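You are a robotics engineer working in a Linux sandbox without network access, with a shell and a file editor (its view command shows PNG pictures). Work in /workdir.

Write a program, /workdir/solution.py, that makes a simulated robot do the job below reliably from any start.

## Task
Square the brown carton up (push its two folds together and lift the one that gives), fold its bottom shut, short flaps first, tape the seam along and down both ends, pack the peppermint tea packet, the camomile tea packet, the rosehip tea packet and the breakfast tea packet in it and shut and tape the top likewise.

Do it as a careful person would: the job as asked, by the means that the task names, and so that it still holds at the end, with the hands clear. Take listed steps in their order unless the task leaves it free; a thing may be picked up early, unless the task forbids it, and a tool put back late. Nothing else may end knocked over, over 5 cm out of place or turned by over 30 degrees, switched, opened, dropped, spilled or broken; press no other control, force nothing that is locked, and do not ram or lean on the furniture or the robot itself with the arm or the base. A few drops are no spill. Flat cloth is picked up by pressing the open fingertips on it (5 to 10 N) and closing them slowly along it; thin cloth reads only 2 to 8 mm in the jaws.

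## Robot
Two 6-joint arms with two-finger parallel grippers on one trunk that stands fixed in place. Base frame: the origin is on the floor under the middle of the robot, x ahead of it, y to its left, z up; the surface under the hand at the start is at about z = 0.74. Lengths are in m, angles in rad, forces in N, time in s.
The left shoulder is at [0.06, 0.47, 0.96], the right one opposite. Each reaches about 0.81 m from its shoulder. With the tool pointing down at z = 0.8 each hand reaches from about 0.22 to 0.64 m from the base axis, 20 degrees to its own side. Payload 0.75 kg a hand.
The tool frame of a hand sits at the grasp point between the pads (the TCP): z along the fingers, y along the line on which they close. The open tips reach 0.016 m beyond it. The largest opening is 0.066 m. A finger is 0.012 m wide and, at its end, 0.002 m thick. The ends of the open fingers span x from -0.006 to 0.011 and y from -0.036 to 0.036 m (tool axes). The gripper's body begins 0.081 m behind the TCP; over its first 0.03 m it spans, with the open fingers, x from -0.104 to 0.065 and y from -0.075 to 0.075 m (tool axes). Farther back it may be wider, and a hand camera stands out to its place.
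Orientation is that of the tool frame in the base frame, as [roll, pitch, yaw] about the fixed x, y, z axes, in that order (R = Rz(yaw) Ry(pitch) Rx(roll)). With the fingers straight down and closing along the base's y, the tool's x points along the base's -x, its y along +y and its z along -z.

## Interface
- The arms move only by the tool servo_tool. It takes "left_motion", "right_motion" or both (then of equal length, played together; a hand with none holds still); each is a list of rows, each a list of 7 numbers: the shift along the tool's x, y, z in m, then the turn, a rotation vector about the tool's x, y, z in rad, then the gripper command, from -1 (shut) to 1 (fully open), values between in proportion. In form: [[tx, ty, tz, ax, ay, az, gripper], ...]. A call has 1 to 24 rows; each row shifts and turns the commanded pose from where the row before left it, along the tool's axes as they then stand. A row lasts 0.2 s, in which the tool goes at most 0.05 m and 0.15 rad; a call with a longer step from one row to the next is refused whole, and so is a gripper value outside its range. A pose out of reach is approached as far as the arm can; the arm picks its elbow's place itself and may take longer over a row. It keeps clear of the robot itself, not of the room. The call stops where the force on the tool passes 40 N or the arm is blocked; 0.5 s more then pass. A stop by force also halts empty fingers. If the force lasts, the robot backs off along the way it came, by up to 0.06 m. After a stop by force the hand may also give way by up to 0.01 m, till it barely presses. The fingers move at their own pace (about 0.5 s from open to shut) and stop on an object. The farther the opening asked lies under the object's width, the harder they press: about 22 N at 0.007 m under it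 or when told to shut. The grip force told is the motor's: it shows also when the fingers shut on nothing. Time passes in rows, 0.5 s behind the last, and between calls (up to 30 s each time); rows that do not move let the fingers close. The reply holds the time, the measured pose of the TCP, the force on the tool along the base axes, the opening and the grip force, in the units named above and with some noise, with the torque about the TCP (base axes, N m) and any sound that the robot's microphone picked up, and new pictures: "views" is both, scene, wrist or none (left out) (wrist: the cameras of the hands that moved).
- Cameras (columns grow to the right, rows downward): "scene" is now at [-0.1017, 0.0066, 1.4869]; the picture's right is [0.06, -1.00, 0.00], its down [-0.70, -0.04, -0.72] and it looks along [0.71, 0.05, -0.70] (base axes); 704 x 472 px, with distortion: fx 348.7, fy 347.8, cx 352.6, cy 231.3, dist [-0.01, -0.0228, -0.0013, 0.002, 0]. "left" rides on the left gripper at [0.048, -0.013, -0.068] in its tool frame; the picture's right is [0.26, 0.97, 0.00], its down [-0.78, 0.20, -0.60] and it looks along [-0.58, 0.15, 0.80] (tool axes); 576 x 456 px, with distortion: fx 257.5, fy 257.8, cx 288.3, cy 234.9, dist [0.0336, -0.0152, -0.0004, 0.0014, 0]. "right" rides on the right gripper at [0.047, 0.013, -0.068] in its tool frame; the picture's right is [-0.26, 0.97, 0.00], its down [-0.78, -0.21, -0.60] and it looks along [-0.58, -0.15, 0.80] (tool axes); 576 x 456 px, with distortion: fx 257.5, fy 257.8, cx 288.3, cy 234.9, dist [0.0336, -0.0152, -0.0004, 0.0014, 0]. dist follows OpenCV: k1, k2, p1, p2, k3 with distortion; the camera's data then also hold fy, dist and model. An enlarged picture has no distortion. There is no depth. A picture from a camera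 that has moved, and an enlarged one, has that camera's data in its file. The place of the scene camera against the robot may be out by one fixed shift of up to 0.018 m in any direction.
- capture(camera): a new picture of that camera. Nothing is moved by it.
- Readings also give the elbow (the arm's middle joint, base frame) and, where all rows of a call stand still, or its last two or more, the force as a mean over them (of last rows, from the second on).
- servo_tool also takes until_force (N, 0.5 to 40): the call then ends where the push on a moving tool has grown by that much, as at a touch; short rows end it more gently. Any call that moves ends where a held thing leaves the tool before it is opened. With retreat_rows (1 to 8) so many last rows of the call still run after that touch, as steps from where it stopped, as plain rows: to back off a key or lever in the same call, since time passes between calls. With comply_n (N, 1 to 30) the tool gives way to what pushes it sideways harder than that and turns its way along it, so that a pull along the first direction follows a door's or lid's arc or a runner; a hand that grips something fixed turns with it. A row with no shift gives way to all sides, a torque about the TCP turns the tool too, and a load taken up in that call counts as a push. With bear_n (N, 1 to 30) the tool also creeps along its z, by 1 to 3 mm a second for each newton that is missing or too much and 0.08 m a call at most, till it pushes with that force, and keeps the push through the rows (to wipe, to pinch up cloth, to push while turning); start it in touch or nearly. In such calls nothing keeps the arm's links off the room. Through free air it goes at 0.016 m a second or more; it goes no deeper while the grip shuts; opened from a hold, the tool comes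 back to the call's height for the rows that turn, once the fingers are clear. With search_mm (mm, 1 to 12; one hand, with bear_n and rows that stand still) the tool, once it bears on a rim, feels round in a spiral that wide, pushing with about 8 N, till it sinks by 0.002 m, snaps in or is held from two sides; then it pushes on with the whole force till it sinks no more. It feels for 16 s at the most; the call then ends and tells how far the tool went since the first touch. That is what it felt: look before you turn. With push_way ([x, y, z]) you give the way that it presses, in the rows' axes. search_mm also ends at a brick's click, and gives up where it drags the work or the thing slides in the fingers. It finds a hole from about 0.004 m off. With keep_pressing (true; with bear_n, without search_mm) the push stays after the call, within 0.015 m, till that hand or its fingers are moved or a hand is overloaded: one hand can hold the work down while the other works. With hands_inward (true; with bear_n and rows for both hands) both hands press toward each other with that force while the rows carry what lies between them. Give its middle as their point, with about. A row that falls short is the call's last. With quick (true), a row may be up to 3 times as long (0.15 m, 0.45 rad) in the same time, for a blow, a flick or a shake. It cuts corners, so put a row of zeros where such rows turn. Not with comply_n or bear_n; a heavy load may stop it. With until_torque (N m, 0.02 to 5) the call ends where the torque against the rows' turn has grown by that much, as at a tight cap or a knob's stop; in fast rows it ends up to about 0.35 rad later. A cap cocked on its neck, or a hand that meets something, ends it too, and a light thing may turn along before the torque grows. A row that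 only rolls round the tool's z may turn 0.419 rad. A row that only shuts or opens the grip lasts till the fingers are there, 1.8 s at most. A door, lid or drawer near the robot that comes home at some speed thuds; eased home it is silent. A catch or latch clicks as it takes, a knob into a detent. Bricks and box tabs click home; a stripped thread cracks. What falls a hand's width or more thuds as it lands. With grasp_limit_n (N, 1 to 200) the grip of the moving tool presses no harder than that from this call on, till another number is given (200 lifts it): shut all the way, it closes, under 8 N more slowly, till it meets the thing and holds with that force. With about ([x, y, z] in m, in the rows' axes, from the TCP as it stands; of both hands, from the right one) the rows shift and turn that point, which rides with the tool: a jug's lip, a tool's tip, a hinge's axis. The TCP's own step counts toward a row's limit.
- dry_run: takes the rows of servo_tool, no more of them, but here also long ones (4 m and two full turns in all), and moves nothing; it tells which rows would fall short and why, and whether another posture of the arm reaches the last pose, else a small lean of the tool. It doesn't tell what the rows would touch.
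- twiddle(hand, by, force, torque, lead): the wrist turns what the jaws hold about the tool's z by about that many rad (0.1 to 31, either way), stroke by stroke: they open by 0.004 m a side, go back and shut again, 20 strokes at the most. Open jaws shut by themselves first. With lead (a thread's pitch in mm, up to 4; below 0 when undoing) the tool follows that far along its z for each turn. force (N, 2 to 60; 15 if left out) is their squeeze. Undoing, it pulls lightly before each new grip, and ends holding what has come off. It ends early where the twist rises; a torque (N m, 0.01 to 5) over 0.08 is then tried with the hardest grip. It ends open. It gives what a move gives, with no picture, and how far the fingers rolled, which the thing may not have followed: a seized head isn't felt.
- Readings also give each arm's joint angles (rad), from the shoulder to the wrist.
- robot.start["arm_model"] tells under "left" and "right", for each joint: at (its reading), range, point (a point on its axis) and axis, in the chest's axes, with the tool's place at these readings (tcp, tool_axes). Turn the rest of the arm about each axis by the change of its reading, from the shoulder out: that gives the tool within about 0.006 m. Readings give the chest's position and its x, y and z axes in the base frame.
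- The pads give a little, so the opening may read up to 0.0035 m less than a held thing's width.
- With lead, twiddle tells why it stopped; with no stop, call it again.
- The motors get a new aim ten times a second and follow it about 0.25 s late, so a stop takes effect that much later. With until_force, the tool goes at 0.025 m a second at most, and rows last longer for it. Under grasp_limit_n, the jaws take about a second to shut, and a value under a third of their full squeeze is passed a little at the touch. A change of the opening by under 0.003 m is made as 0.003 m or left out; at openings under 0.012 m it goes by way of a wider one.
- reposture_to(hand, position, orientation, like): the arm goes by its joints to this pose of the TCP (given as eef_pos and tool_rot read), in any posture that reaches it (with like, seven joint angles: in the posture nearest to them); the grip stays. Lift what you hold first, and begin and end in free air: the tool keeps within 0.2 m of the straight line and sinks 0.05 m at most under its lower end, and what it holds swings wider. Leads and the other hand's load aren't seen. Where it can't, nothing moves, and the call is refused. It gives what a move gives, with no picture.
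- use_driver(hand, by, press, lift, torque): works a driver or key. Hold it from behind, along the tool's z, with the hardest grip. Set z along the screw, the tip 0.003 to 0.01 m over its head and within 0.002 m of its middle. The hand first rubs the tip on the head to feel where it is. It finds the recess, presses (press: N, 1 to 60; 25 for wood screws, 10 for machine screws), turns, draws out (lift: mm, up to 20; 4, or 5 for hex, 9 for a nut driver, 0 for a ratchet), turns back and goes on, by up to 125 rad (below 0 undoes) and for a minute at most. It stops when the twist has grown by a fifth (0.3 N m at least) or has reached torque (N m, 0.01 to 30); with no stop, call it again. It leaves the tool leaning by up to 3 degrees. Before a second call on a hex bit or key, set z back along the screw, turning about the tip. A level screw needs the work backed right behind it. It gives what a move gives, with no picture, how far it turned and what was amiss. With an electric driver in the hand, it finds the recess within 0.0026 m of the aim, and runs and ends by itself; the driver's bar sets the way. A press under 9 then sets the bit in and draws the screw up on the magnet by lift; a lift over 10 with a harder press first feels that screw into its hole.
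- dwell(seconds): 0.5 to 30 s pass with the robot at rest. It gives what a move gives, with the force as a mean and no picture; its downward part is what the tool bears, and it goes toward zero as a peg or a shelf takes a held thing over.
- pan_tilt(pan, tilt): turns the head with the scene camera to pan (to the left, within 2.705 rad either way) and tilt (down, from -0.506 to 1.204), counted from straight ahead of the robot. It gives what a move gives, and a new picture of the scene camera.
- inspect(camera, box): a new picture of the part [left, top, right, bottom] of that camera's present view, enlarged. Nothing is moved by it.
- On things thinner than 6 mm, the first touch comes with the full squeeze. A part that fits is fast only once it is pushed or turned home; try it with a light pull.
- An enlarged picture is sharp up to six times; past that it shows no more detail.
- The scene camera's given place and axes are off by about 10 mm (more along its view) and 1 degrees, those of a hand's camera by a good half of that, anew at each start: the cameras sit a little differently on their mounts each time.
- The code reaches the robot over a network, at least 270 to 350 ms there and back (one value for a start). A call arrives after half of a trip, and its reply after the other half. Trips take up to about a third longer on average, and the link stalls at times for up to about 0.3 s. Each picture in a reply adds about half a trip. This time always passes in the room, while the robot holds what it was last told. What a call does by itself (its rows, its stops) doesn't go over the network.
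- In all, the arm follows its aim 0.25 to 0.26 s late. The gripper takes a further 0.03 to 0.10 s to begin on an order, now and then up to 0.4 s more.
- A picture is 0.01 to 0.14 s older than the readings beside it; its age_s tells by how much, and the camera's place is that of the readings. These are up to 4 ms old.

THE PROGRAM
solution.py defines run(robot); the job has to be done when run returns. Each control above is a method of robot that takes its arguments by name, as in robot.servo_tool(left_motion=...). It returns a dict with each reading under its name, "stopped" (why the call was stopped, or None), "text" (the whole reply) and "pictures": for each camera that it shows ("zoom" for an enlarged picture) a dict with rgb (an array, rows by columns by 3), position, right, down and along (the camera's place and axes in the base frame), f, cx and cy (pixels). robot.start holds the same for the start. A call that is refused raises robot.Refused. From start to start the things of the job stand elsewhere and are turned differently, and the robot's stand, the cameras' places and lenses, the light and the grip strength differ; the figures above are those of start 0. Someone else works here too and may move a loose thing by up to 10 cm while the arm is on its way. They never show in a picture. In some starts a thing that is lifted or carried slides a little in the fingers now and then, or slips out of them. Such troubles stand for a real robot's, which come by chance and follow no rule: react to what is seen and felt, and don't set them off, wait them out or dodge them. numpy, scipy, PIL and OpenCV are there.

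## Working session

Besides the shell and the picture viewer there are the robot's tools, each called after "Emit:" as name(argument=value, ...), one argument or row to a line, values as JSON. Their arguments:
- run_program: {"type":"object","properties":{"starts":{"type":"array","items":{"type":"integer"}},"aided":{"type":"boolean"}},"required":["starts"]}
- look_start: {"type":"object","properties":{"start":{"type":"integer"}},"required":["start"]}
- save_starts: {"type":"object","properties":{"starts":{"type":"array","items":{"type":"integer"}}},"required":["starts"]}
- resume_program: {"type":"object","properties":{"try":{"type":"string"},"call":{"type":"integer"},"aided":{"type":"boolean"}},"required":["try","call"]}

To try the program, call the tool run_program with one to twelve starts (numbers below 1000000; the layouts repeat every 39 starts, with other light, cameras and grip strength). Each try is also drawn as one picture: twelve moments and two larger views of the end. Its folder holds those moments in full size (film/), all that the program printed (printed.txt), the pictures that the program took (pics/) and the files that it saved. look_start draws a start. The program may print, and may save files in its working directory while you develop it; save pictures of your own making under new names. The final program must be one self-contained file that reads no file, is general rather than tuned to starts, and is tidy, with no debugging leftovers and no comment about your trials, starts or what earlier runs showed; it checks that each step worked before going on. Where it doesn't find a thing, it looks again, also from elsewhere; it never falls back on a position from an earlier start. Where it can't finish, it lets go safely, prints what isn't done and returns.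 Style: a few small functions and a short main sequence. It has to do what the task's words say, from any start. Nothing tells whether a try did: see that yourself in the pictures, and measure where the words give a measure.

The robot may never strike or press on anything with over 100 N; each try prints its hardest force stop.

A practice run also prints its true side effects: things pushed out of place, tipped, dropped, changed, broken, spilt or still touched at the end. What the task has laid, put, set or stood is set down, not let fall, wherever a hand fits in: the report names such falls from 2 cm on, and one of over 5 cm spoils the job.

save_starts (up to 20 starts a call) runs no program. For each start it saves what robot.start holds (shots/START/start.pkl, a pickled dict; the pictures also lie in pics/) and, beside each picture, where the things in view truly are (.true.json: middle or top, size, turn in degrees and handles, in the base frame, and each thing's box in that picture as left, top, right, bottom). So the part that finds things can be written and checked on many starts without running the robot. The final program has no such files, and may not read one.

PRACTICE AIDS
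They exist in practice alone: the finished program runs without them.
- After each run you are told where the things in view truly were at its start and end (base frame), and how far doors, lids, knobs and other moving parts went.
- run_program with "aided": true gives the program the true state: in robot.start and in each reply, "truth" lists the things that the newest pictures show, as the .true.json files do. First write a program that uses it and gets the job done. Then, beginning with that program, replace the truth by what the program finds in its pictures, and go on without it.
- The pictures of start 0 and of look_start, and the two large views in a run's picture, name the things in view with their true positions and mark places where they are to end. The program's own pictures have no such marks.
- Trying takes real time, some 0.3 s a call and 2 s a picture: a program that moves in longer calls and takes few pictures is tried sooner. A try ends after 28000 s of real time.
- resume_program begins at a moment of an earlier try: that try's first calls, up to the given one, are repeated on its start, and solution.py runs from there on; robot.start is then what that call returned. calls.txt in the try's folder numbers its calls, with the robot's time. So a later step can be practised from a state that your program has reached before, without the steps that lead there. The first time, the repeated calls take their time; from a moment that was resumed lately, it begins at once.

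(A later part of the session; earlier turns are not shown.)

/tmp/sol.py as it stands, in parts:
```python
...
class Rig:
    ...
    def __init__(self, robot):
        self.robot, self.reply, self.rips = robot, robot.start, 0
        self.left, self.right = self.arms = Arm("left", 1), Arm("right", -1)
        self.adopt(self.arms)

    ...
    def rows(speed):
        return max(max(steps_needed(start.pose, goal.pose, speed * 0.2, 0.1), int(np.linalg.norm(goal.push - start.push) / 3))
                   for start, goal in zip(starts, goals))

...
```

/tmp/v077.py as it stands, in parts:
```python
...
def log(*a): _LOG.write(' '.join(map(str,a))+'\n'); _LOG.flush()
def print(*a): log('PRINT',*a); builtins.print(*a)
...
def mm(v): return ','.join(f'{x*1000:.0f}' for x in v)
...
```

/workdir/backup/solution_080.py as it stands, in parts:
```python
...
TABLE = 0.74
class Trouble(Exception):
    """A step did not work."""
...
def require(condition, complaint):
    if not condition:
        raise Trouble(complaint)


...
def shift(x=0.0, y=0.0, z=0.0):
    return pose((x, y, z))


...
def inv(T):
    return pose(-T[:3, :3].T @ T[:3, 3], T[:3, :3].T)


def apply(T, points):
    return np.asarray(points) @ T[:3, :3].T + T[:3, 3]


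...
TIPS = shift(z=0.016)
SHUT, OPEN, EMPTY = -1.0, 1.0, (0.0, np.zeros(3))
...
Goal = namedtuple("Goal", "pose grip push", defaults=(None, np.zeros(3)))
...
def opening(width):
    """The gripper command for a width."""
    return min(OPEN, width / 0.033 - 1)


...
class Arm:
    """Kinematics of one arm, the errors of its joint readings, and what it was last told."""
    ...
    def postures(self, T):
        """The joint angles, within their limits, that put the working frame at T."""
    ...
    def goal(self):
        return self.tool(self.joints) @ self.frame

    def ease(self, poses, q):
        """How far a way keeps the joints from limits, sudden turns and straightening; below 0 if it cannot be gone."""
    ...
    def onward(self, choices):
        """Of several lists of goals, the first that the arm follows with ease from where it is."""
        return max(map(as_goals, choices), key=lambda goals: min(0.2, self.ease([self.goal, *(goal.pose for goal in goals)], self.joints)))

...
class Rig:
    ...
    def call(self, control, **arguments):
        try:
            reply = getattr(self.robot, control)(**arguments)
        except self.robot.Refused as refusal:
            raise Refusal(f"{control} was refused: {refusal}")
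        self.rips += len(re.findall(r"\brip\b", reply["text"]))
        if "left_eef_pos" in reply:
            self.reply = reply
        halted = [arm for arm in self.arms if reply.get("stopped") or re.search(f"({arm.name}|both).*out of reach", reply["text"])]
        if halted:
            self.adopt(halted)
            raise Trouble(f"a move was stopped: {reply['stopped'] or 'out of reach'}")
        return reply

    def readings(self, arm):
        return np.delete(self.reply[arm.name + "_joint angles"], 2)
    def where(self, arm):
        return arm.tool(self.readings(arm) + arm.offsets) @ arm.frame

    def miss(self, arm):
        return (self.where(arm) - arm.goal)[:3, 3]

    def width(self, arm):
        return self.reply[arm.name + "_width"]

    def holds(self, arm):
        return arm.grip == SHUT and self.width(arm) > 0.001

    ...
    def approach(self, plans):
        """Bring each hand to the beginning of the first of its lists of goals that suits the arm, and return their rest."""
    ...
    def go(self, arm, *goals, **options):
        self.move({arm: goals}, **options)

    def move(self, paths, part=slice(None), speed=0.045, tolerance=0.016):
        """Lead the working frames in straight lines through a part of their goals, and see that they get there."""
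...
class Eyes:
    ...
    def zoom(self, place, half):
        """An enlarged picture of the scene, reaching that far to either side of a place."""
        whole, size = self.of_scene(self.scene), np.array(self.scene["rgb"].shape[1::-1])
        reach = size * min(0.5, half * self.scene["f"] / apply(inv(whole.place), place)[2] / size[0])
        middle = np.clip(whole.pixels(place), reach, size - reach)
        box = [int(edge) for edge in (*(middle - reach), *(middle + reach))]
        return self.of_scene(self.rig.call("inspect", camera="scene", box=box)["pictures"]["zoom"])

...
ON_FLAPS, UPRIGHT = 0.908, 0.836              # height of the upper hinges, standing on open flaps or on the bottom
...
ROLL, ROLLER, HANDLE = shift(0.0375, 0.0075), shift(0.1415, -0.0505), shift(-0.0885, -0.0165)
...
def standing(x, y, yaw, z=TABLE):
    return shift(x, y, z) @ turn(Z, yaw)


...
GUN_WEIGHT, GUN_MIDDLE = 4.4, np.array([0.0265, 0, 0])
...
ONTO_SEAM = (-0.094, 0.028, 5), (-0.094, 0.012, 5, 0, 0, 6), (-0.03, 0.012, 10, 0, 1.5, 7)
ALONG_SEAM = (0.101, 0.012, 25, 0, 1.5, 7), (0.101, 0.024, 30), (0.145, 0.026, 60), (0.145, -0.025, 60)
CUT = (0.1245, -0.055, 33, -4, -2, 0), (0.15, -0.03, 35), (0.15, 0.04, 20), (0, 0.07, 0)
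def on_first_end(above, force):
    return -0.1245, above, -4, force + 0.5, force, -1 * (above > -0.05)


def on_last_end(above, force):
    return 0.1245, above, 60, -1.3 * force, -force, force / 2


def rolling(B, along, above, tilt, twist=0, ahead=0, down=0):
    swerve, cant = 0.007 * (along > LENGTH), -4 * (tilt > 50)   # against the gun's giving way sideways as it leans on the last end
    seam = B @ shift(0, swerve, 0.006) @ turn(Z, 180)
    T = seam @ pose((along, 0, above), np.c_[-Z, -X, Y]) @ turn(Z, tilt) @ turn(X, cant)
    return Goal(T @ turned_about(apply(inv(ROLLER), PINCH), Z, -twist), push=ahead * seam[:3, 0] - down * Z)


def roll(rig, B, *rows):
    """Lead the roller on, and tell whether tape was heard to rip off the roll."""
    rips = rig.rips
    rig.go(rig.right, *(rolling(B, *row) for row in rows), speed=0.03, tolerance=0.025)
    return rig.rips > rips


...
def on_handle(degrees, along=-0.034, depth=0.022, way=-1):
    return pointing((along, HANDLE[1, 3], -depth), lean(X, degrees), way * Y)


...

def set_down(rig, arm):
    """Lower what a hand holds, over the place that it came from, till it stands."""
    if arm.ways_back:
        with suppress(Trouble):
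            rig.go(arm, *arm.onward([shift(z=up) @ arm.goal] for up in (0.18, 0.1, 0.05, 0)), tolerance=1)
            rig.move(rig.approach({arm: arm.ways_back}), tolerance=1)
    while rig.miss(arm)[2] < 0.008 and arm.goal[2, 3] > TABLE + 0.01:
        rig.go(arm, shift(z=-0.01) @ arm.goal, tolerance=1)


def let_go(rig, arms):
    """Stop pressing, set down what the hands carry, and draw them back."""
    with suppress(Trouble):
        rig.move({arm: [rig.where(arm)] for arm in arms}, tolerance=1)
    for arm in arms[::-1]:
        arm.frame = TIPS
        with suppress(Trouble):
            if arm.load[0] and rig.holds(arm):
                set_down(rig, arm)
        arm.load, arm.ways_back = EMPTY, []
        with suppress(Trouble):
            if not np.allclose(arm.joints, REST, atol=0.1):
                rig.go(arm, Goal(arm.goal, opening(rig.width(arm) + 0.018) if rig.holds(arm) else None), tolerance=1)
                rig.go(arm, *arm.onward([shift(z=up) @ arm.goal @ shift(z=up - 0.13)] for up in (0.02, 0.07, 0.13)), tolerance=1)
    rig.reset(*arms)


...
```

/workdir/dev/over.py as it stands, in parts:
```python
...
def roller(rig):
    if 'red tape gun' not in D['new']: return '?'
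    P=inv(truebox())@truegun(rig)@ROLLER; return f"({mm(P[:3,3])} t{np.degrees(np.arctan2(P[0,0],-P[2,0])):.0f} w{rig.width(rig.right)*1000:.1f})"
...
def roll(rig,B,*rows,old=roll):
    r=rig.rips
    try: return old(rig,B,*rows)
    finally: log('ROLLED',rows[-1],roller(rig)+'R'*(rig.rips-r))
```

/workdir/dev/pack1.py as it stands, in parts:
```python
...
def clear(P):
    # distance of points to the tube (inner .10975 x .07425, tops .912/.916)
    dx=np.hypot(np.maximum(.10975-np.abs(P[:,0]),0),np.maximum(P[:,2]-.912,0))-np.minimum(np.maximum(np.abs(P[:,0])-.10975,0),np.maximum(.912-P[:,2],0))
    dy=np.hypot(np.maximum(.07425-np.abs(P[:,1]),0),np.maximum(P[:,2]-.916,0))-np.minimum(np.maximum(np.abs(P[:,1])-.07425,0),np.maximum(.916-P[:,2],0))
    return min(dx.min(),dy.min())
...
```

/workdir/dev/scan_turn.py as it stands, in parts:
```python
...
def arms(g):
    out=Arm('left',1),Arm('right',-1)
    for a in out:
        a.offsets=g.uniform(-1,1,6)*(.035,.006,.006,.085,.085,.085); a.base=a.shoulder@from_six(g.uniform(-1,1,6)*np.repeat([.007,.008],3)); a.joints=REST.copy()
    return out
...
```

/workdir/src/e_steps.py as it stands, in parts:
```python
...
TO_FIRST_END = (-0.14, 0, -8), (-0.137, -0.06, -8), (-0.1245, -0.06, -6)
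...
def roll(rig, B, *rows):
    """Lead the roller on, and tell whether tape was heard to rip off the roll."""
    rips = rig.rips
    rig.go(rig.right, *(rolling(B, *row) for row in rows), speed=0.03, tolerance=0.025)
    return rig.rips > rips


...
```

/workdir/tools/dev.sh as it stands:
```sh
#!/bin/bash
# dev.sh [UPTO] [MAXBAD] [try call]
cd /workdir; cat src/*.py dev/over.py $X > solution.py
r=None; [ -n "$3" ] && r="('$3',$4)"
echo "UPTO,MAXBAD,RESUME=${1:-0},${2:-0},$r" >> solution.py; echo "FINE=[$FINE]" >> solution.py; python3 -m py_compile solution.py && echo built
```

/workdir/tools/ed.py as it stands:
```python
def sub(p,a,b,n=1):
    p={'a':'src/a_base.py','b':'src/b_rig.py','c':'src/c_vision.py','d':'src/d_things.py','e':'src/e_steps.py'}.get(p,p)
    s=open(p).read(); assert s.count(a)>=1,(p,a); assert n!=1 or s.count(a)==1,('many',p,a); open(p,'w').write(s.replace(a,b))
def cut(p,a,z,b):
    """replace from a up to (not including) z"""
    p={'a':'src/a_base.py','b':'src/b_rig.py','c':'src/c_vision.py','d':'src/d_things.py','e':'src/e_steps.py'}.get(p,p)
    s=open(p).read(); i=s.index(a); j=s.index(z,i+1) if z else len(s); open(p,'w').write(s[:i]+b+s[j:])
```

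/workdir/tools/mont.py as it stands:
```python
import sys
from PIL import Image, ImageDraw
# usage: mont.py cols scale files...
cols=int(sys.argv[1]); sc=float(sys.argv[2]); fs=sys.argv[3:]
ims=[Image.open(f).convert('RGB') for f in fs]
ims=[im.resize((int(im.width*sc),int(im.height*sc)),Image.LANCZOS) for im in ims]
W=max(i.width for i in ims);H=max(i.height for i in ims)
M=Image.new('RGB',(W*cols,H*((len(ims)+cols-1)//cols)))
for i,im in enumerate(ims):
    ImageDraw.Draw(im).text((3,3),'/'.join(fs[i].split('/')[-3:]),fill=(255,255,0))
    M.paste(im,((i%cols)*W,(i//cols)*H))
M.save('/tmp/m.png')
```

Emit:
resume_program(
  try="080_start159",
  call=153,
  aided=true,
)

```text
start 159: the program ran to its end; ended at 422 s after 3 calls; force stops 0; side effects: tea carton back bottom is still touched; tape gun is still touched; tea carton front bottom is still touched; picture: runs/084_start159/film.png
truly, at the start (base frame, m): brown carton middle [0.475, -0.07, 0.742], turned -90.0 degrees; peppermint tea packet middle [0.435, 0.124, 0.759], turned 3.0 degrees; brown carton inside top [0.433, -0.07, 0.818], turned -90.0 degrees; camomile tea packet middle [0.302, 0.191, 0.759], turned -92.0 degrees; rosehip tea packet middle [0.354, 0.315, 0.759], turned -22.0 degrees; breakfast tea packet middle [0.511, 0.242, 0.759], turned -30.0 degrees; brown carton left bottom flap middle [0.393, -0.035, 0.748], turned to 0.0 degrees (shut 90.0, open 0.0); brown carton front bottom flap middle [0.389, -0.07, 0.742], turned to 0.0 degrees (shut 90.0, open 0.0); brown carton back bottom flap middle [0.389, -0.22, 0.751], turned to 0.0 degrees (shut 90.0, open 0.0); brown carton left wall middle [0.475, -0.035, 0.748], turned to 2.0 degrees (shut 90.0, open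 0.0); brown carton back wall middle [0.475, -0.22, 0.751], turned to 178.0 degrees (shut 90.0, open 0.0); brown carton left top flap middle [0.557, -0.035, 0.748], turned to 0.0 degrees (shut 90.0, open 0.0); brown carton front top flap middle [0.561, -0.07, 0.742], turned to 0.0 degrees (shut 90.0, open 0.0); brown carton back top flap middle [0.561, -0.22, 0.751], turned to 0.0 degrees (shut 90.0, open 0.0)
truly, at the end (base frame, m): brown carton middle [0.431, -0.061, 0.864], turned 142.0 degrees; peppermint tea packet middle [0.441, 0.395, 0.759], turned -90.0 degrees; brown carton inside top [0.383, -0.121, 0.906], turned 142.0 degrees; camomile tea packet middle [0.302, 0.191, 0.759], turned -92.0 degrees; rosehip tea packet middle [0.354, 0.315, 0.759], turned -22.0 degrees; breakfast tea packet middle [0.511, 0.242, 0.759], turned -30.0 degrees; brown carton right bottom flap middle [0.322, -0.075, 0.908], turned to 90.0 degrees (shut 90.0, open 0.0); brown carton right wall middle [0.293, -0.05, 0.864], turned to 87.4 degrees (shut 90.0, open 0.0); red tape gun middle [0.524, -0.243, 1.002], turned 140.0 degrees; brown carton back bottom flap middle [0.354, -0.147, 0.912], turned to 90.3 degrees (shut 90.0, open 0.0); brown carton front bottom flap middle [0.407, -0.091, 0.913], turned to 88.7 degrees (shut 90.0, open 0.0); brown carton back wall middle [0.331, -0.177, 0.864], turned to 92.6 degrees (shut 90.0, open 0.0); brown carton right top flap middle [0.293, -0.05, 0.781], turned to -0.0 degrees (shut 90.0, open 0.0); brown carton left bottom flap middle [0.44, -0.163, 0.908], turned to 90.0 degrees (shut 90.0, open 0.0); brown carton back top flap middle [0.332, -0.177, 0.778], turned to 1.7 degrees (shut 90.0, open 0.0); brown carton left wall middle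 [0.469, -0.188, 0.864], turned to 87.4 degrees (shut 90.0, open 0.0)
truly, parts that move: brown carton left bottom flap turns from 90 (shut) to 0 (open) degrees: 0 at the start, 0 to 90 on the way, 90 at the end; brown carton front bottom flap turns from 90 (shut) to 0 (open) degrees: 0 at the start, 0 to 88.7 on the way, 88.7 at the end; brown carton back bottom flap turns from 90 (shut) to 0 (open) degrees: 0 at the start, 0 to 90.3 on the way, 90.3 at the end; brown carton left wall turns from 90 (shut) to 0 (open) degrees: 2 at the start, 2 to 87.4 on the way, 87.4 at the end; brown carton back wall turns from 90 (shut) to 0 (open) degrees: 178 at the start, 92.6 to 178 on the way, 92.6 at the end; brown carton left top flap turns from 90 (shut) to 0 (open) degrees: 0 at the start, 0 to 0 on the way, 0 at the end; brown carton front top flap turns from 90 (shut) to 0 (open) degrees: 0 at the start, 0 to 0 on the way, 0 at the end; brown carton back top flap turns from 90 (shut) to 0 (open) degrees: 0 at the start, 0 to 1.7 on the way, 1.7 at the end
```

```bash
cd /workdir && cp backup/solution_080.py solution.py; for d in $(ls runs | tail -2); do cut -c1-900 runs/$d/log.txt; done; python3 tools/mont.py 2 0.8 $(for d in $(ls runs | tail -2); do ls runs/$d/pics/*zoom.png | tail -1; done)
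```

```text
t: 412.5 right_eef_pos: [0.5243, -0.2346, 1.0602] right_tool_rot: [2.712, 0.883, -2.639] right_contact_force: [3.9, -3.0, -9.9] right_moment: [-0.52, -0.81, -0.01] right_width: 0.023 right_gripper_force: 33.3 right_joint angles: [0.244, 0.145, 0.0, 1.672, 0.944, 0.801, -0.967] right_elbow: [0.1589, -0.4449, 1.2479] heard: thud
{'name': 'red tape gun', 'centre': [0.512, -0.235, 0.898], 'size': [0.307, 0.125, 0.058], 'yaw': 163.0, 'tilt': 88, 'foot_top_z': [0.739, 1.057], 'handles': [[0.507, -0.226, 0.993]]} box 432,-61,864,141.0,t90 bb90 bw93 fb89 lb90 lw87 rb90 rw87
in hand 93,18,21 97,6,4 true roller (111,-11,-147 t-4 w23.0) nominal 96,19,-40
t: 419.2 right_eef_pos: [0.5282, -0.2374, 1.0622] right_tool_rot: [2.651, 0.868, -2.704] right_contact_force: [6.1, -4.2, -9.5] right_moment: [-0.61, -0.98, -0.06] right_width: 0.024 right_gripper_force: 33.3 right_joint angles: [0.23, 0.157, 0.0, 1.653, 0.956, 0.824, -0.935] right_elbow: [0.1629, -0.4459, 1.2469] heard: rip
{'name': 'red tape gun', 'centre': [0.524, -0.243, 1.002], 'size': [0.307, 0.125, 0.058], 'yaw': 140.0, 'tilt': 90, 'foot_top_z': [0.843, 1.16], 'handles': [[0.516, -0.238, 1.096]]} box 431,-61,864,142.0,t90 bb90 bt2 bw93 fb89 lb90 lw87 rb90 rw87
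in hand -8,9,4 -3,-6,-7 true roller (124,-2,-43 t-4 w24.0) nominal 94,20,-35
```

View /tmp/m.png

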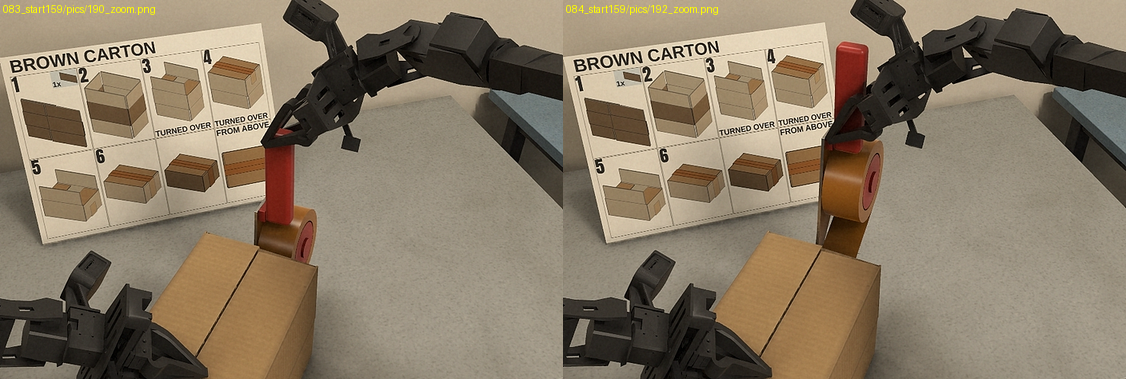

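```bash
cd /workdir
grep -H "thud" runs/07[2-9]*/log.txt | cut -c1-200; python3 - <<'E'
exec(open('tools/ed.py').read())
sub('b','''        return reply

    def readings''','''        require("thud" not in reply["text"] or self.right.frame is TIPS, "the tape gun has slid in the fingers")
        return reply

    def readings''')
cut('e','def set_down(','def let_go','''def lower(rig, arm):
    """Lower what a hand holds till it stands."""
    while rig.holds(arm) and rig.miss(arm)[2] < 0.008 and arm.goal[2, 3] > TABLE + 0.01:
        rig.go(arm, shift(z=-0.01) @ arm.goal, tolerance=1)


def reseat_gun(rig, arm):
    """Stand the gun on its nose beside the carton and, if it has slid through the fingers, run them back down its handle."""
    stand = rolling(standing(0.47, -0.36, -35), 0, 0.006, 0).pose
    rig.go(arm, shift(z=1.05 - arm.goal[2, 3]) @ arm.goal, shift(z=0.28) @ stand, shift(z=0.13) @ stand, tolerance=1)
    lower(rig, arm)
    if rig.holds(arm) and rig.where(arm)[2, 3] > stand[2, 3] + 0.02:
        rig.go(arm, Goal(arm.goal, opening(0.022)), Goal(stand, SHUT, -GUN_WEIGHT * Z), tolerance=1)


def set_down(rig, arm):
    """Put what a hand holds back where it came from."""
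    if arm.ways_back:
        with suppress(Trouble):
            rig.go(arm, *arm.onward([shift(z=up) @ arm.goal] for up in (0.18, 0.1, 0.05, 0)), tolerance=1)
            rig.move(rig.approach({arm: arm.ways_back}), tolerance=1)
    lower(rig, arm)


''')
sub('e','''    for arm in arms[::-1]:
        arm.frame = TIPS
''','''    for arm in arms[::-1]:
        with suppress(Trouble):
            if arm.frame is not TIPS and arm.goal[2, 0] < -0.4 and rig.holds(arm):
                reseat_gun(rig, arm)
        arm.frame = TIPS
''')
E
cat > dev/x4.py <<'E'
# experiment: make the gun slide at the first end, several times per start
CASES=[(-.06,.022),(-.10,.022),(-.06,.027),(None,.022)]
def inhand(rig,bench,what):
    bench.zoom(rig.where(rig.right)[:3,3]+.08*Z,.3); t=D['new'].get('red tape gun'); a=rig.right
    W=rig.where(a)@inv(a.frame)@TIPS@inv(on_handle(49,-0.038,0.019))
    log('INHAND',what,D['n'],t and (mm(apply(inv(W),t['centre'])),mm(apply(inv(W),t['handles'][0])-(-.0935,-.0165,0)) if t.get('handles') else '',t.get('tilt'),t['foot_top_z']),f'w{rig.width(a)*1000:.1f}')
def begin_strip(*a,old=begin_strip):
    D['bench']=a[1]; old(*a); log('BEGUN')
    if D.get('case',0)>len(CASES): raise Done
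    raise Trouble('on the seam')
def roll_up(rig,B,old=roll_up):
    k=D['case']=D.get('case',0)+1
    if k<=len(CASES):
        above,D['open']=CASES[k-1]; log('CASE',CASES[k-1])
        if above:
            roll(rig,B,(-.14,0,-8),(-.14,above,-6)); a=rig.right
            rig.call('servo_tool',views='none',right_motion=[[0,0,0,0,0,0,g] for g in [opening(.026)]*3+[-1]*3])
    old(rig,B)
def reseat_gun(rig,arm,old=reseat_gun):
    global opening
    inhand(rig,D['bench'],'before'); o=opening; opening=lambda w:o(D['open'])
    try: old(rig,arm)
    except Trouble as t: log('RESEAT FAIL',t); raise
    finally: opening=o; inhand(rig,D['bench'],'after')
E
python3 - <<'E'
exec(open('/workdir/dev/off.py').read())
a=Arm('right',-1); a.frame=TIPS@inv(on_handle(49,-0.038,0.019))@ROLLER
stand=rolling(standing(0.47,-0.36,-35),0,0.006,0).pose
for x in (.378,.435):
  for h in (ON_FLAPS,UPRIGHT):
    B=standing(x,-.12,-35,h); out=[]
    for row in (on_first_end(-.04,4.5),ONTO_SEAM[-1],ALONG_SEAM[0],on_last_end(-.06,4),CUT[-1]):
        T=rolling(B,*row).pose; q=max(a.postures(T),key=lambda q:q[4])
        out.append((round(T[2,0],2),round(a.ease([T,shift(z=1.05-T[2,3])@T,shift(z=.28)@stand,stand],q),2)))
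    print(x,h,[tuple(map(float,o)) for o in out])
E
```

```text
runs/072_start38/log.txt:   [259] >> ['heard: thud', 'stopped in row 4 (left hand): the held thing left the tool; the commanded pose is now the measured one']
runs/076_start129/log.txt:   [185] >> ['heard: thud', 'stopped in row 12 (right hand): the held thing left the tool; the commanded pose is now the measured one']
0.378 0.908 [(-0.99, -0.04), (-0.98, 0.41), (-0.91, 0.41), (-0.42, 0.31), (-1.0, 0.4)]
0.378 0.836 [(-0.99, -0.04), (-0.98, 0.38), (-0.91, 0.38), (-0.42, 0.31), (-1.0, 0.4)]
0.435 0.908 [(-0.99, -1.0), (-0.98, 0.3), (-0.91, 0.41), (-0.42, 0.3), (-1.0, 0.21)]
0.435 0.836 [(-0.99, -1.0), (-0.98, 0.3), (-0.91, 0.36), (-0.42, 0.3), (-1.0, 0.21)]
```

```bash
cd /workdir && python3 - <<'E'
exec(open('tools/ed.py').read())
sub('b','''        require("thud" not in reply["text"] or self.right.frame is TIPS, "the tape gun has slid in the fingers")
''','')
sub('b','self.robot, self.reply, self.rips = robot, robot.start, 0','self.robot, self.reply, self.sounds = robot, robot.start, set()')
sub('b','''self.rips += len(re.findall(r"\\brip\\b", reply["text"]))''','''self.sounds.update(re.findall(r"\\b(rip|thud)\\b", reply["text"]))''')
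sub('e','    rips = rig.rips\n','    rig.sounds.clear()\n')
sub('e','    return rig.rips > rips\n','    require("thud" not in rig.sounds, "the tape gun has slid in the fingers")\n    return "rip" in rig.sounds\n')
cut('e','    stand = rolling(standing','    lower(rig, arm)\n    if rig.holds','''    stand = rolling(standing(0.49, -0.36, -35), 0, 0.006, 0).pose
    ways = ([*(shift(z=height - T[2, 3]) @ T for T in (arm.goal, stand)), shift(z=0.13) @ stand] for height in (1.05, 0.98, 0.92))
    rig.go(arm, *arm.onward(ways), tolerance=1)
''')
sub('e','arm.goal[2, 0] < -0.4','arm.goal[2, 0] < -0.3')
sub('dev/over.py','''    r=rig.rips
    try: return old(rig,B,*rows)
    finally: log('ROLLED',rows[-1],roller(rig)+'R'*(rig.rips-r))''','''    try: return old(rig,B,*rows)
    finally: log('ROLLED',rows[-1],roller(rig)+'R'*('rip' in rig.sounds))''')
E
grep -n "rips" src/*.py tools/mock2.py; python3 - <<'E'
exec(open('/workdir/dev/off.py').read())
a=Arm('right',-1); a.frame=TIPS@inv(on_handle(49,-0.038,0.019))@ROLLER
stand=rolling(standing(0.49,-0.36,-35),0,0.006,0).pose
for x in (.378,.435):
  for h in (ON_FLAPS,UPRIGHT):
    B=standing(x,-.12,-35,h); out=[]
    for row in (TO_FIRST_END[0],on_first_end(-.04,4.5),ONTO_SEAM[0],ALONG_SEAM[0],on_last_end(-.06,6.5),CUT[-1]):
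        T=rolling(B,*row).pose; q=max(a.postures(T),key=lambda q:q[4])
        out.append([round(float(a.ease([T,*(shift(z=H-S[2,3])@S for S in (T,stand)),stand],q)),2) for H in (1.05,.98,.92)])
    print(x,h,out)
E
X=dev/x4.py tools/dev.sh 0 0
```

```text
src/b_rig.py:109:            grips = {arm: goal.grip for arm, goal in zip(paths, goals) if goal.grip not in (None, arm.grip)}
src/b_rig.py:110:            if grips or goals is moments[-1]:
src/b_rig.py:115:                for arm, grip in grips.items():
src/b_rig.py:117:                if grips:
src/b_rig.py:118:                    self.drive({arm: states[arm] * 3 for arm in grips})
src/e_steps.py:32:def packet_grips(P, leans=(0,), rolls=(0,), turns=(-1,), reaches=(0.027,)):
src/e_steps.py:46:            for T in packet_grips(P) if hand_fits(T, packets, [(bench.packing_place, BOX)])]
src/e_steps.py:75:    grips = [T for T in packet_grips(P, (0, 25, 42), (0, 12, -12, 24, -24), (1, -1), (0, 0.025))
src/e_steps.py:77:    for S in spots if grips else ():
src/e_steps.py:78:        ends = [(T, S @ inv(P) @ T) for T in grips if apart(P, S)[1] < 170 and hand_fits(S @ inv(P) @ T, packets, bench.obstacles)]
src/e_steps.py:484:        grips = [shift(-0.008 * (ahead > 0)) @ place @ turn(Z, error) @ on_handle(38) for error in errors]
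src/e_steps.py:485:        if all(hand_fits(T, (), [(bench.station, BOX)]) and arm.choose([above, T] for above in hovers(T)) for T in grips):
0.378 0.908 [[-1.0, 0.43, 0.49], [-0.04, 0.44, 0.49], [0.34, 0.44, 0.47], [0.34, 0.39, 0.34], [0.31, 0.27, 0.2], [0.34, 0.44, 0.47]]
0.378 0.836 [[-1.0, 0.42, 0.47], [-0.04, 0.44, 0.48], [0.34, 0.44, 0.47], [0.34, 0.39, 0.34], [0.31, 0.27, 0.2], [0.34, 0.44, 0.47]]
0.435 0.908 [[-1.0, -1.0, 0.36], [-1.0, 0.07, 0.45], [-1.0, 0.41, 0.49], [0.34, 0.43, 0.38], [0.33, 0.29, 0.23], [0.21, 0.44, 0.45]]
0.435 0.836 [[-1.0, -1.0, 0.36], [-1.0, 0.07, 0.44], [-1.0, 0.41, 0.49], [0.34, 0.43, 0.38], [0.33, 0.29, 0.23], [0.21, 0.44, 0.49]]
built
```

Emit:
run_program(
  starts=[159,126,150,168],
  aided=true,
)

```text
start 159: the program ran to its end; ended at 587 s after 224 calls; force stops 0; side effects: tea carton back bottom is still touched; tea carton front bottom is still touched; picture: runs/085_start159/film.png
truly, at the start (base frame, m): brown carton middle [0.475, -0.07, 0.742], turned -90.0 degrees; peppermint tea packet middle [0.435, 0.124, 0.759], turned 3.0 degrees; brown carton inside top [0.433, -0.07, 0.818], turned -90.0 degrees; camomile tea packet middle [0.302, 0.191, 0.759], turned -92.0 degrees; rosehip tea packet middle [0.354, 0.315, 0.759], turned -22.0 degrees; breakfast tea packet middle [0.511, 0.242, 0.759], turned -30.0 degrees; brown carton left bottom flap middle [0.393, -0.035, 0.748], turned to 0.0 degrees (shut 90.0, open 0.0); brown carton front bottom flap middle [0.389, -0.07, 0.742], turned to 0.0 degrees (shut 90.0, open 0.0); brown carton back bottom flap middle [0.389, -0.22, 0.751], turned to 0.0 degrees (shut 90.0, open 0.0); brown carton left wall middle [0.475, -0.035, 0.748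], turned to 2.0 degrees (shut 90.0, open 0.0); brown carton back wall middle [0.475, -0.22, 0.751], turned to 178.0 degrees (shut 90.0, open 0.0); brown carton left top flap middle [0.557, -0.035, 0.748], turned to 0.0 degrees (shut 90.0, open 0.0); brown carton front top flap middle [0.561, -0.07, 0.742], turned to 0.0 degrees (shut 90.0, open 0.0); brown carton back top flap middle [0.561, -0.22, 0.751], turned to 0.0 degrees (shut 90.0, open 0.0)
truly, at the end (base frame, m): brown carton middle [0.434, -0.063, 0.864], turned 141.0 degrees; peppermint tea packet middle [0.443, 0.408, 0.759], turned 91.0 degrees; brown carton inside top [0.386, -0.123, 0.906], turned 141.0 degrees; camomile tea packet middle [0.302, 0.191, 0.759], turned -92.0 degrees; rosehip tea packet middle [0.354, 0.315, 0.759], turned -22.0 degrees; breakfast tea packet middle [0.511, 0.242, 0.759], turned -30.0 degrees; brown carton right bottom flap middle [0.325, -0.076, 0.908], turned to 89.7 degrees (shut 90.0, open 0.0); brown carton right wall middle [0.296, -0.051, 0.864], turned to 87.5 degrees (shut 90.0, open 0.0); brown carton back bottom flap middle [0.357, -0.149, 0.912], turned to 90.0 degrees (shut 90.0, open 0.0); brown carton front bottom flap middle [0.41, -0.093, 0.913], turned to 88.3 degrees (shut 90.0, open 0.0); brown carton back wall middle [0.333, -0.179, 0.864], turned to 92.5 degrees (shut 90.0, open 0.0); brown carton right top flap middle [0.296, -0.051, 0.781], turned to -0.0 degrees (shut 90.0, open 0.0); brown carton left bottom flap middle [0.442, -0.166, 0.908], turned to 89.7 degrees (shut 90.0, open 0.0); brown carton back top flap middle [0.333, -0.179, 0.778], turned to 0.3 degrees (shut 90.0, open 0.0); brown carton left top flap middle [0.47, -0.191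, 0.782], turned to 0.9 degrees (shut 90.0, open 0.0)
truly, parts that move: brown carton left bottom flap turns from 90 (shut) to 0 (open) degrees: 0 at the start, 0 to 103.7 on the way, 89.7 at the end; brown carton front bottom flap turns from 90 (shut) to 0 (open) degrees: 0 at the start, -1.5 to 90.7 on the way, 88.3 at the end; brown carton back bottom flap turns from 90 (shut) to 0 (open) degrees: 0 at the start, -1.5 to 90.3 on the way, 90 at the end; brown carton left wall turns from 90 (shut) to 0 (open) degrees: 2 at the start, 2 to 135 on the way, 87.4 at the end; brown carton back wall turns from 90 (shut) to 0 (open) degrees: 178 at the start, 45 to 178 on the way, 92.5 at the end; brown carton left top flap turns from 90 (shut) to 0 (open) degrees: 0 at the start, 0 to 1.1 on the way, 0.9 at the end; brown carton front top flap turns from 90 (shut) to 0 (open) degrees: 0 at the start, -0.8 to 1.3 on the way, 0.8 at the end; brown carton back top flap turns from 90 (shut) to 0 (open) degrees: 0 at the start, 0 to 2.1 on the way, 0.3 at the end
begin strip: a move was stopped: stopped in row 5 (right hand): the held thing left the tool; the commanded pose is now the measured one
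begin strip: the tape gun is nowhere to be seen
begin strip: the tape gun is nowhere to be seen
begin strip: the tape gun is nowhere to be seen
begin strip: the tape gun is nowhere to be seen
begin strip: the tape gun is nowhere to be seen

start 126: the program ran to its end; ended at 737 s after 279 calls; force stops 0; side effects: tea carton back bottom is still touched; tea carton front bottom is still touched; picture: runs/085_start126/film.png
truly, at the start (base frame, m): brown carton middle [0.331, -0.183, 0.742], turned -81.0 degrees; peppermint tea packet middle [0.372, 0.075, 0.759], turned 65.0 degrees; brown carton inside top [0.29, -0.189, 0.818], turned -81.0 degrees; camomile tea packet middle [0.338, 0.189, 0.759], turned -72.0 degrees; rosehip tea packet middle [0.528, -0.035, 0.759], turned -100.0 degrees; breakfast tea packet middle [0.521, 0.087, 0.759], turned -16.0 degrees; brown carton left wall middle [0.326, -0.148, 0.748], turned to 2.0 degrees (shut 90.0, open 0.0); brown carton back wall middle [0.354, -0.331, 0.751], turned to 178.0 degrees (shut 90.0, open 0.0); brown carton left top flap middle [0.408, -0.136, 0.748], turned to 0.0 degrees (shut 90.0, open 0.0); brown carton front top flap middle [0.417, -0.17, 0.742], turned to 0.0 degrees (shut 90.0, open 0.0); brown carton back top flap middle [0.439, -0.318, 0.751], turned to 0.0 degrees (shut 90.0, open 0.0); brown carton left bottom flap middle [0.245, -0.16, 0.748], turned to 0.0 degrees (shut 90.0, open 0.0); brown carton front bottom flap middle [0.246, -0.196, 0.742], turned to 0.0 degrees (shut 90.0, open 0.0); brown carton back bottom flap middle [0.268, -0.344, 0.751], turned to 0.0 degrees (shut 90.0, open 0.0); leaflet middle [0.694, -0.126, 0.873], turned -87.0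 degrees
truly, at the end (base frame, m): brown carton middle [0.429, -0.066, 0.864], turned 140.0 degrees; peppermint tea packet middle [0.446, 0.319, 0.759], turned -90.0 degrees; brown carton inside top [0.38, -0.125, 0.906], turned 140.0 degrees; camomile tea packet middle [0.338, 0.188, 0.759], turned -72.0 degrees; rosehip tea packet middle [0.283, 0.296, 0.759], turned 90.0 degrees; breakfast tea packet middle [0.369, 0.303, 0.759], turned -91.0 degrees; brown carton right bottom flap middle [0.32, -0.077, 0.908], turned to 90.0 degrees (shut 90.0, open 0.0); brown carton right wall middle [0.291, -0.052, 0.864], turned to 87.4 degrees (shut 90.0, open 0.0); brown carton back bottom flap middle [0.35, -0.15, 0.912], turned to 90.3 degrees (shut 90.0, open 0.0); brown carton front bottom flap middle [0.405, -0.095, 0.913], turned to 88.7 degrees (shut 90.0, open 0.0); brown carton back wall middle [0.326, -0.18, 0.864], turned to 92.6 degrees (shut 90.0, open 0.0); brown carton right top flap middle [0.291, -0.051, 0.781], turned to -0.0 degrees (shut 90.0, open 0.0); brown carton left bottom flap middle [0.435, -0.169, 0.908], turned to 90.0 degrees (shut 90.0, open 0.0); brown carton back top flap middle [0.326, -0.179, 0.778], turned to 0.9 degrees (shut 90.0, open 0.0); brown carton left top flap middle [0.463, -0.194, 0.782], turned to 1.2 degrees (shut 90.0, open 0.0); red tape gun middle [0.47, -0.428, 0.767], turned 131.0 degrees
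truly, parts that move: brown carton left wall turns from 90 (shut) to 0 (open) degrees: 2 at the start, 2 to 135 on the way, 87.4 at the end; brown carton back wall turns from 90 (shut) to 0 (open) degrees: 178 at the start, 45 to 178 on the way, 92.6 at the end; brown carton left top flap turns from 90 (shut) to 0 (open) degrees: 0 at the start, 0 to 1.4 on the way, 1.2 at the end; brown carton front top flap turns from 90 (shut) to 0 (open) degrees: 0 at the start, -0.3 to 1.4 on the way, 0.1 at the end; brown carton back top flap turns from 90 (shut) to 0 (open) degrees: 0 at the start, 0 to 1.6 on the way, 0.9 at the end; brown carton left bottom flap turns from 90 (shut) to 0 (open) degrees: 0 at the start, 0 to 104.1 on the way, 90 at the end; brown carton front bottom flap turns from 90 (shut) to 0 (open) degrees: 0 at the start, -1.5 to 90.7 on the way, 88.7 at the end; brown carton back bottom flap turns from 90 (shut) to 0 (open) degrees: 0 at the start, -1.5 to 90.3 on the way, 90.3 at the end
begin strip: the right hand is not where it was sent
begin strip: the tape gun is nowhere to be seen
begin strip: the tape gun is nowhere to be seen
begin strip: the tape gun is nowhere to be seen
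begin strip: the tape gun is nowhere to be seen
begin strip: the tape gun is nowhere to be seen

start 150: the program ran to its end; ended at 186 s after 70 calls; force stops 0; side effects: none; picture: runs/085_start150/film.png
truly, at the start (base frame, m): brown carton middle [0.352, -0.218, 0.742], turned -73.0 degrees; peppermint tea packet middle [0.433, 0.179, 0.759], turned -76.0 degrees; brown carton inside top [0.311, -0.23, 0.818], turned -73.0 degrees; camomile tea packet middle [0.31, 0.077, 0.759], turned -24.0 degrees; rosehip tea packet middle [0.348, -0.031, 0.759], turned 129.0 degrees; breakfast tea packet middle [0.504, -0.045, 0.759], turned -147.0 degrees; brown carton back wall middle [0.395, -0.361, 0.751], turned to 178.0 degrees (shut 90.0, open 0.0); brown carton back top flap middle [0.477, -0.337, 0.751], turned to 0.0 degrees (shut 90.0, open 0.0); brown carton back bottom flap middle [0.312, -0.386, 0.751], turned to 0.0 degrees (shut 90.0, open 0.0); brown carton left wall middle [0.342, -0.184, 0.748], turned to 2.0 degrees (shut 90.0, open 0.0); brown carton front top flap middle [0.435, -0.193, 0.742], turned to 0.0 degrees (shut 90.0, open 0.0); brown carton front bottom flap middle [0.269, -0.242, 0.742], turned to 0.0 degrees (shut 90.0, open 0.0); red tape gun middle [0.414, -0.553, 0.769], turned 9.0 degrees; brown carton left top flap middle [0.421, -0.16, 0.748], turned to 0.0 degrees (shut 90.0, open 0.0); brown carton left bottom flap middle [0.263, -0.208, 0.748], turned to 0.0 degrees (shut 90.0, open 0.0); leaflet middle [0.704, -0.148, 0.873], turned -89.0 degrees
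truly, at the end (base frame, m): brown carton middle [0.352, -0.218, 0.742], turned -73.0 degrees; peppermint tea packet middle [0.275, 0.26, 0.759], turned 90.0 degrees; brown carton inside top [0.311, -0.23, 0.818], turned -73.0 degrees; camomile tea packet middle [0.473, 0.264, 0.759], turned 90.0 degrees; rosehip tea packet middle [0.411, -0.019, 0.759], turned 125.0 degrees; breakfast tea packet middle [0.504, -0.045, 0.759], turned -147.0 degrees; brown carton left wall middle [0.342, -0.184, 0.748], turned to 2.0 degrees (shut 90.0, open 0.0); brown carton left top flap middle [0.421, -0.16, 0.748], turned to 0.0 degrees (shut 90.0, open 0.0); brown carton left bottom flap middle [0.263, -0.208, 0.748], turned to 0.0 degrees (shut 90.0, open 0.0); brown carton front top flap middle [0.435, -0.193, 0.742], turned to 0.0 degrees (shut 90.0, open 0.0); brown carton front bottom flap middle [0.269, -0.242, 0.742], turned to 0.0 degrees (shut 90.0, open 0.0); red tape gun middle [0.414, -0.553, 0.769], turned 9.0 degrees; brown carton back wall middle [0.395, -0.361, 0.751], turned to 178.0 degrees (shut 90.0, open 0.0); brown carton back top flap middle [0.477, -0.337, 0.751], turned to 0.0 degrees (shut 90.0, open 0.0); brown carton back bottom flap middle [0.312, -0.386, 0.751], turned to 0.0 degrees (shut 90.0, open 0.0); leaflet middle [0.704, -0.148, 0.873], turned -89.0 degrees
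truly, parts that move: brown carton back wall turns from 90 (shut) to 0 (open) degrees: 178 at the start, 178 to 178 on the way, 178 at the end; brown carton back top flap turns from 90 (shut) to 0 (open) degrees: 0 at the start, 0 to 0 on the way, 0 at the end; brown carton back bottom flap turns from 90 (shut) to 0 (open) degrees: 0 at the start, 0 to 0 on the way, 0 at the end; brown carton left wall turns from 90 (shut) to 0 (open) degrees: 2 at the start, 2 to 2 on the way, 2 at the end; brown carton front top flap turns from 90 (shut) to 0 (open) degrees: 0 at the start, 0 to 0 on the way, 0 at the end; brown carton front bottom flap turns from 90 (shut) to 0 (open) degrees: 0 at the start, 0 to 0 on the way, 0 at the end; brown carton left top flap turns from 90 (shut) to 0 (open) degrees: 0 at the start, 0 to 0 on the way, 0 at the end; brown carton left bottom flap turns from 90 (shut) to 0 (open) degrees: 0 at the start, 0 to 0 on the way, 0 at the end

start 168: the program ran to its end; ended at 120 s after 40 calls; force stops 0; side effects: none; picture: runs/085_start168/film.png
truly, at the start (base frame, m): brown carton middle [0.466, -0.072, 0.742], turned -101.0 degrees; peppermint tea packet middle [0.457, 0.197, 0.759], turned 175.0 degrees; brown carton inside top [0.424, -0.064, 0.818], turned -101.0 degrees; camomile tea packet middle [0.383, 0.313, 0.759], turned -64.0 degrees; rosehip tea packet middle [0.56, 0.288, 0.759], turned 74.0 degrees; breakfast tea packet middle [0.573, 0.109, 0.759], turned 35.0 degrees; brown carton front bottom flap middle [0.381, -0.055, 0.742], turned to 0.0 degrees (shut 90.0, open 0.0); brown carton left bottom flap middle [0.392, -0.021, 0.748], turned to 0.0 degrees (shut 90.0, open 0.0); brown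 carton back bottom flap middle [0.351, -0.202, 0.751], turned to 0.0 degrees (shut 90.0, open 0.0); brown carton left wall middle [0.473, -0.038, 0.748], turned to 2.0 degrees (shut 90.0, open 0.0); brown carton back wall middle [0.436, -0.219, 0.751], turned to 178.0 degrees (shut 90.0, open 0.0); brown carton left top flap middle [0.553, -0.054, 0.748], turned to 0.0 degrees (shut 90.0, open 0.0); brown carton front top flap middle [0.55, -0.089, 0.742], turned to 0.0 degrees (shut 90.0, open 0.0); brown carton back top flap middle [0.521, -0.236, 0.751], turned to 0.0 degrees (shut 90.0, open 0.0)
truly, at the end (base frame, m): brown carton middle [0.466, -0.072, 0.742], turned -101.0 degrees; peppermint tea packet middle [0.508, 0.177, 0.759], turned 174.0 degrees; brown carton inside top [0.424, -0.064, 0.818], turned -101.0 degrees; camomile tea packet middle [0.383, 0.313, 0.759], turned -64.0 degrees; rosehip tea packet middle [0.56, 0.288, 0.759], turned 74.0 degrees; breakfast tea packet middle [0.573, 0.109, 0.759], turned 35.0 degrees; brown carton left bottom flap middle [0.392, -0.021, 0.748], turned to 0.0 degrees (shut 90.0, open 0.0); brown carton left wall middle [0.473, -0.038, 0.748], turned to 2.0 degrees (shut 90.0, open 0.0); brown carton front bottom flap middle [0.381, -0.055, 0.742], turned to 0.0 degrees (shut 90.0, open 0.0); brown carton left top flap middle [0.553, -0.054, 0.748], turned to 0.0 degrees (shut 90.0, open 0.0); brown carton front top flap middle [0.55, -0.089, 0.742], turned to 0.0 degrees (shut 90.0, open 0.0); brown carton back bottom flap middle [0.351, -0.202, 0.751], turned to 0.0 degrees (shut 90.0, open 0.0); brown carton back wall middle [0.436, -0.219, 0.751], turned to 178.0 degrees (shut 90.0, open 0.0); red tape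 gun middle [0.558, -0.461, 0.769], turned 11.0 degrees; brown carton back top flap middle [0.521, -0.236, 0.751], turned to 0.0 degrees (shut 90.0, open 0.0); leaflet middle [0.845, -0.036, 0.873], turned -74.0 degrees
truly, parts that move: brown carton front bottom flap turns from 90 (shut) to 0 (open) degrees: 0 at the start, 0 to 0 on the way, 0 at the end; brown carton left bottom flap turns from 90 (shut) to 0 (open) degrees: 0 at the start, 0 to 0 on the way, 0 at the end; brown carton back bottom flap turns from 90 (shut) to 0 (open) degrees: 0 at the start, 0 to 0 on the way, 0 at the end; brown carton left wall turns from 90 (shut) to 0 (open) degrees: 2 at the start, 2 to 2 on the way, 2 at the end; brown carton back wall turns from 90 (shut) to 0 (open) degrees: 178 at the start, 178 to 178 on the way, 178 at the end; brown carton left top flap turns from 90 (shut) to 0 (open) degrees: 0 at the start, 0 to 0 on the way, 0 at the end; brown carton front top flap turns from 90 (shut) to 0 (open) degrees: 0 at the start, 0 to 0 on the way, 0 at the end; brown carton back top flap turns from 90 (shut) to 0 (open) degrees: 0 at the start, 0 to 0 on the way, 0 at the end
```

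```bash
cd /workdir && cp backup/solution_080.py solution.py; for d in $(ls runs | tail -4); do echo "== $d"; grep -h "CASE\|INHAND\|PRINT\|RESEAT\|BEGUN\|see gun\|thud\|stopped\|out of reach\|Error" runs/$d/log.txt | cut -c1-130; done
```

```text
== 085_start126
[24] see gun  399,-602,-7  true 396,-610,-8.0 
[166] see gun  399,-603,-7  true 396,-610,-8.0 
[179] see gun  428,-601,-9  true 426,-609,-9.0 
CASE (-0.06, 0.022)
PRINT begin strip: the right hand is not where it was sent
INHAND before 200 ('102,45,7', '109,20,8', 90, [0.748, 1.055]) w23.7
INHAND after 209 ('124,-33,71', '225,69,110', 176, [0.727, 0.808]) w0.0
PRINT begin strip: the tape gun is nowhere to be seen
PRINT begin strip: the tape gun is nowhere to be seen
PRINT begin strip: the tape gun is nowhere to be seen
PRINT begin strip: the tape gun is nowhere to be seen
PRINT begin strip: the tape gun is nowhere to be seen
== 085_start150
[24] see gun  419,-548,10  true 414,-553,9.0 
== 085_start159
[24] see gun  524,-479,10  true 529,-481,10.0 
[136] see gun  524,-479,10  true 529,-481,10.0 
CASE (-0.06, 0.022)
   [153] >> ['stopped in row 5 (right hand): the held thing left the tool; the commanded pose is now the measured one']
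PRINT begin strip: a move was stopped: stopped in row 5 (right hand): the held thing left the tool; the commanded pose is now the 
PRINT begin strip: the tape gun is nowhere to be seen
PRINT begin strip: the tape gun is nowhere to be seen
PRINT begin strip: the tape gun is nowhere to be seen
PRINT begin strip: the tape gun is nowhere to be seen
PRINT begin strip: the tape gun is nowhere to be seen
== 085_start168
[24] see gun  553,-461,10  true 558,-461,11.0 
```

```bash
cd /workdir && cmp solution.py backup/solution_080.py && echo same && cp backup/src_080/*.py src/ && cat src/*.py | cmp - solution.py; cat tools/ends.py; ls; ls runs 2>/dev/null | tail -30
```

```text
same
import sys,glob,os,cv2,numpy as np
run=sys.argv[1]; tiles=[]
for d in sorted(glob.glob(f'runs/{run}_start*'),key=lambda s:int(s.split('start')[1])):
    P=sorted(glob.glob(d+'/pics/*.png'),key=lambda s:int(os.path.basename(s).split('_')[0]))
    idx=[i for i,p in enumerate(P) if p.endswith('_right.png') and int(os.path.basename(p).split('_')[0])>80]
    left=[i for i,p in enumerate(P) if p.endswith('_left.png') and int(os.path.basename(p).split('_')[0])>80]
    split=left[0] if left else len(P)
    use=[[i for i in idx if i<split][-1:],[i for i in idx if i>split][-1:]]
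    row=[]
    for u in use:
        for k in (-1,0):
            if not u: row.append(np.zeros((190,200,3),np.uint8)); continue
            im=cv2.imread(P[u[0]+k]); h,w=im.shape[:2]
            im=im[int(h*.22):int(h*.86),int(w*.17):int(w*.83)] if k else im[int(h*.08):int(h*.85),int(w*.15):int(w*.85)]
            im=np.clip(im*(170/np.percentile(im,90)),0,255).astype(np.uint8)
            row.append(cv2.resize(im,(200,190),interpolation=cv2.INTER_AREA))
    row=np.hstack(row); cv2.putText(row,d.split('start')[1],(3,16),0,.55,(0,255,255),2); tiles.append(row)
if len(tiles)%2: tiles.append(0*tiles[0])
cv2.imwrite('/tmp/m.png',np.vstack([np.hstack(tiles[i:i+2]) for i in range(0,len(tiles),2)]))
__pycache__
backup
dev
log.txt
pics
runs
shots
solution.py
src
src_old
src_old2
start0
tools
079_start140
079_start144
079_start150
079_start151
079_start152
079_start153
079_start154
079_start155
079_start156
079_start157
080_start158
080_start159
080_start160
080_start161
080_start162
080_start163
080_start164
080_start165
080_start166
080_start167
080_start168
080_start169
081_start159
082_start159
083_start159
084_start159
085_start126
085_start150
085_start159
085_start168
```

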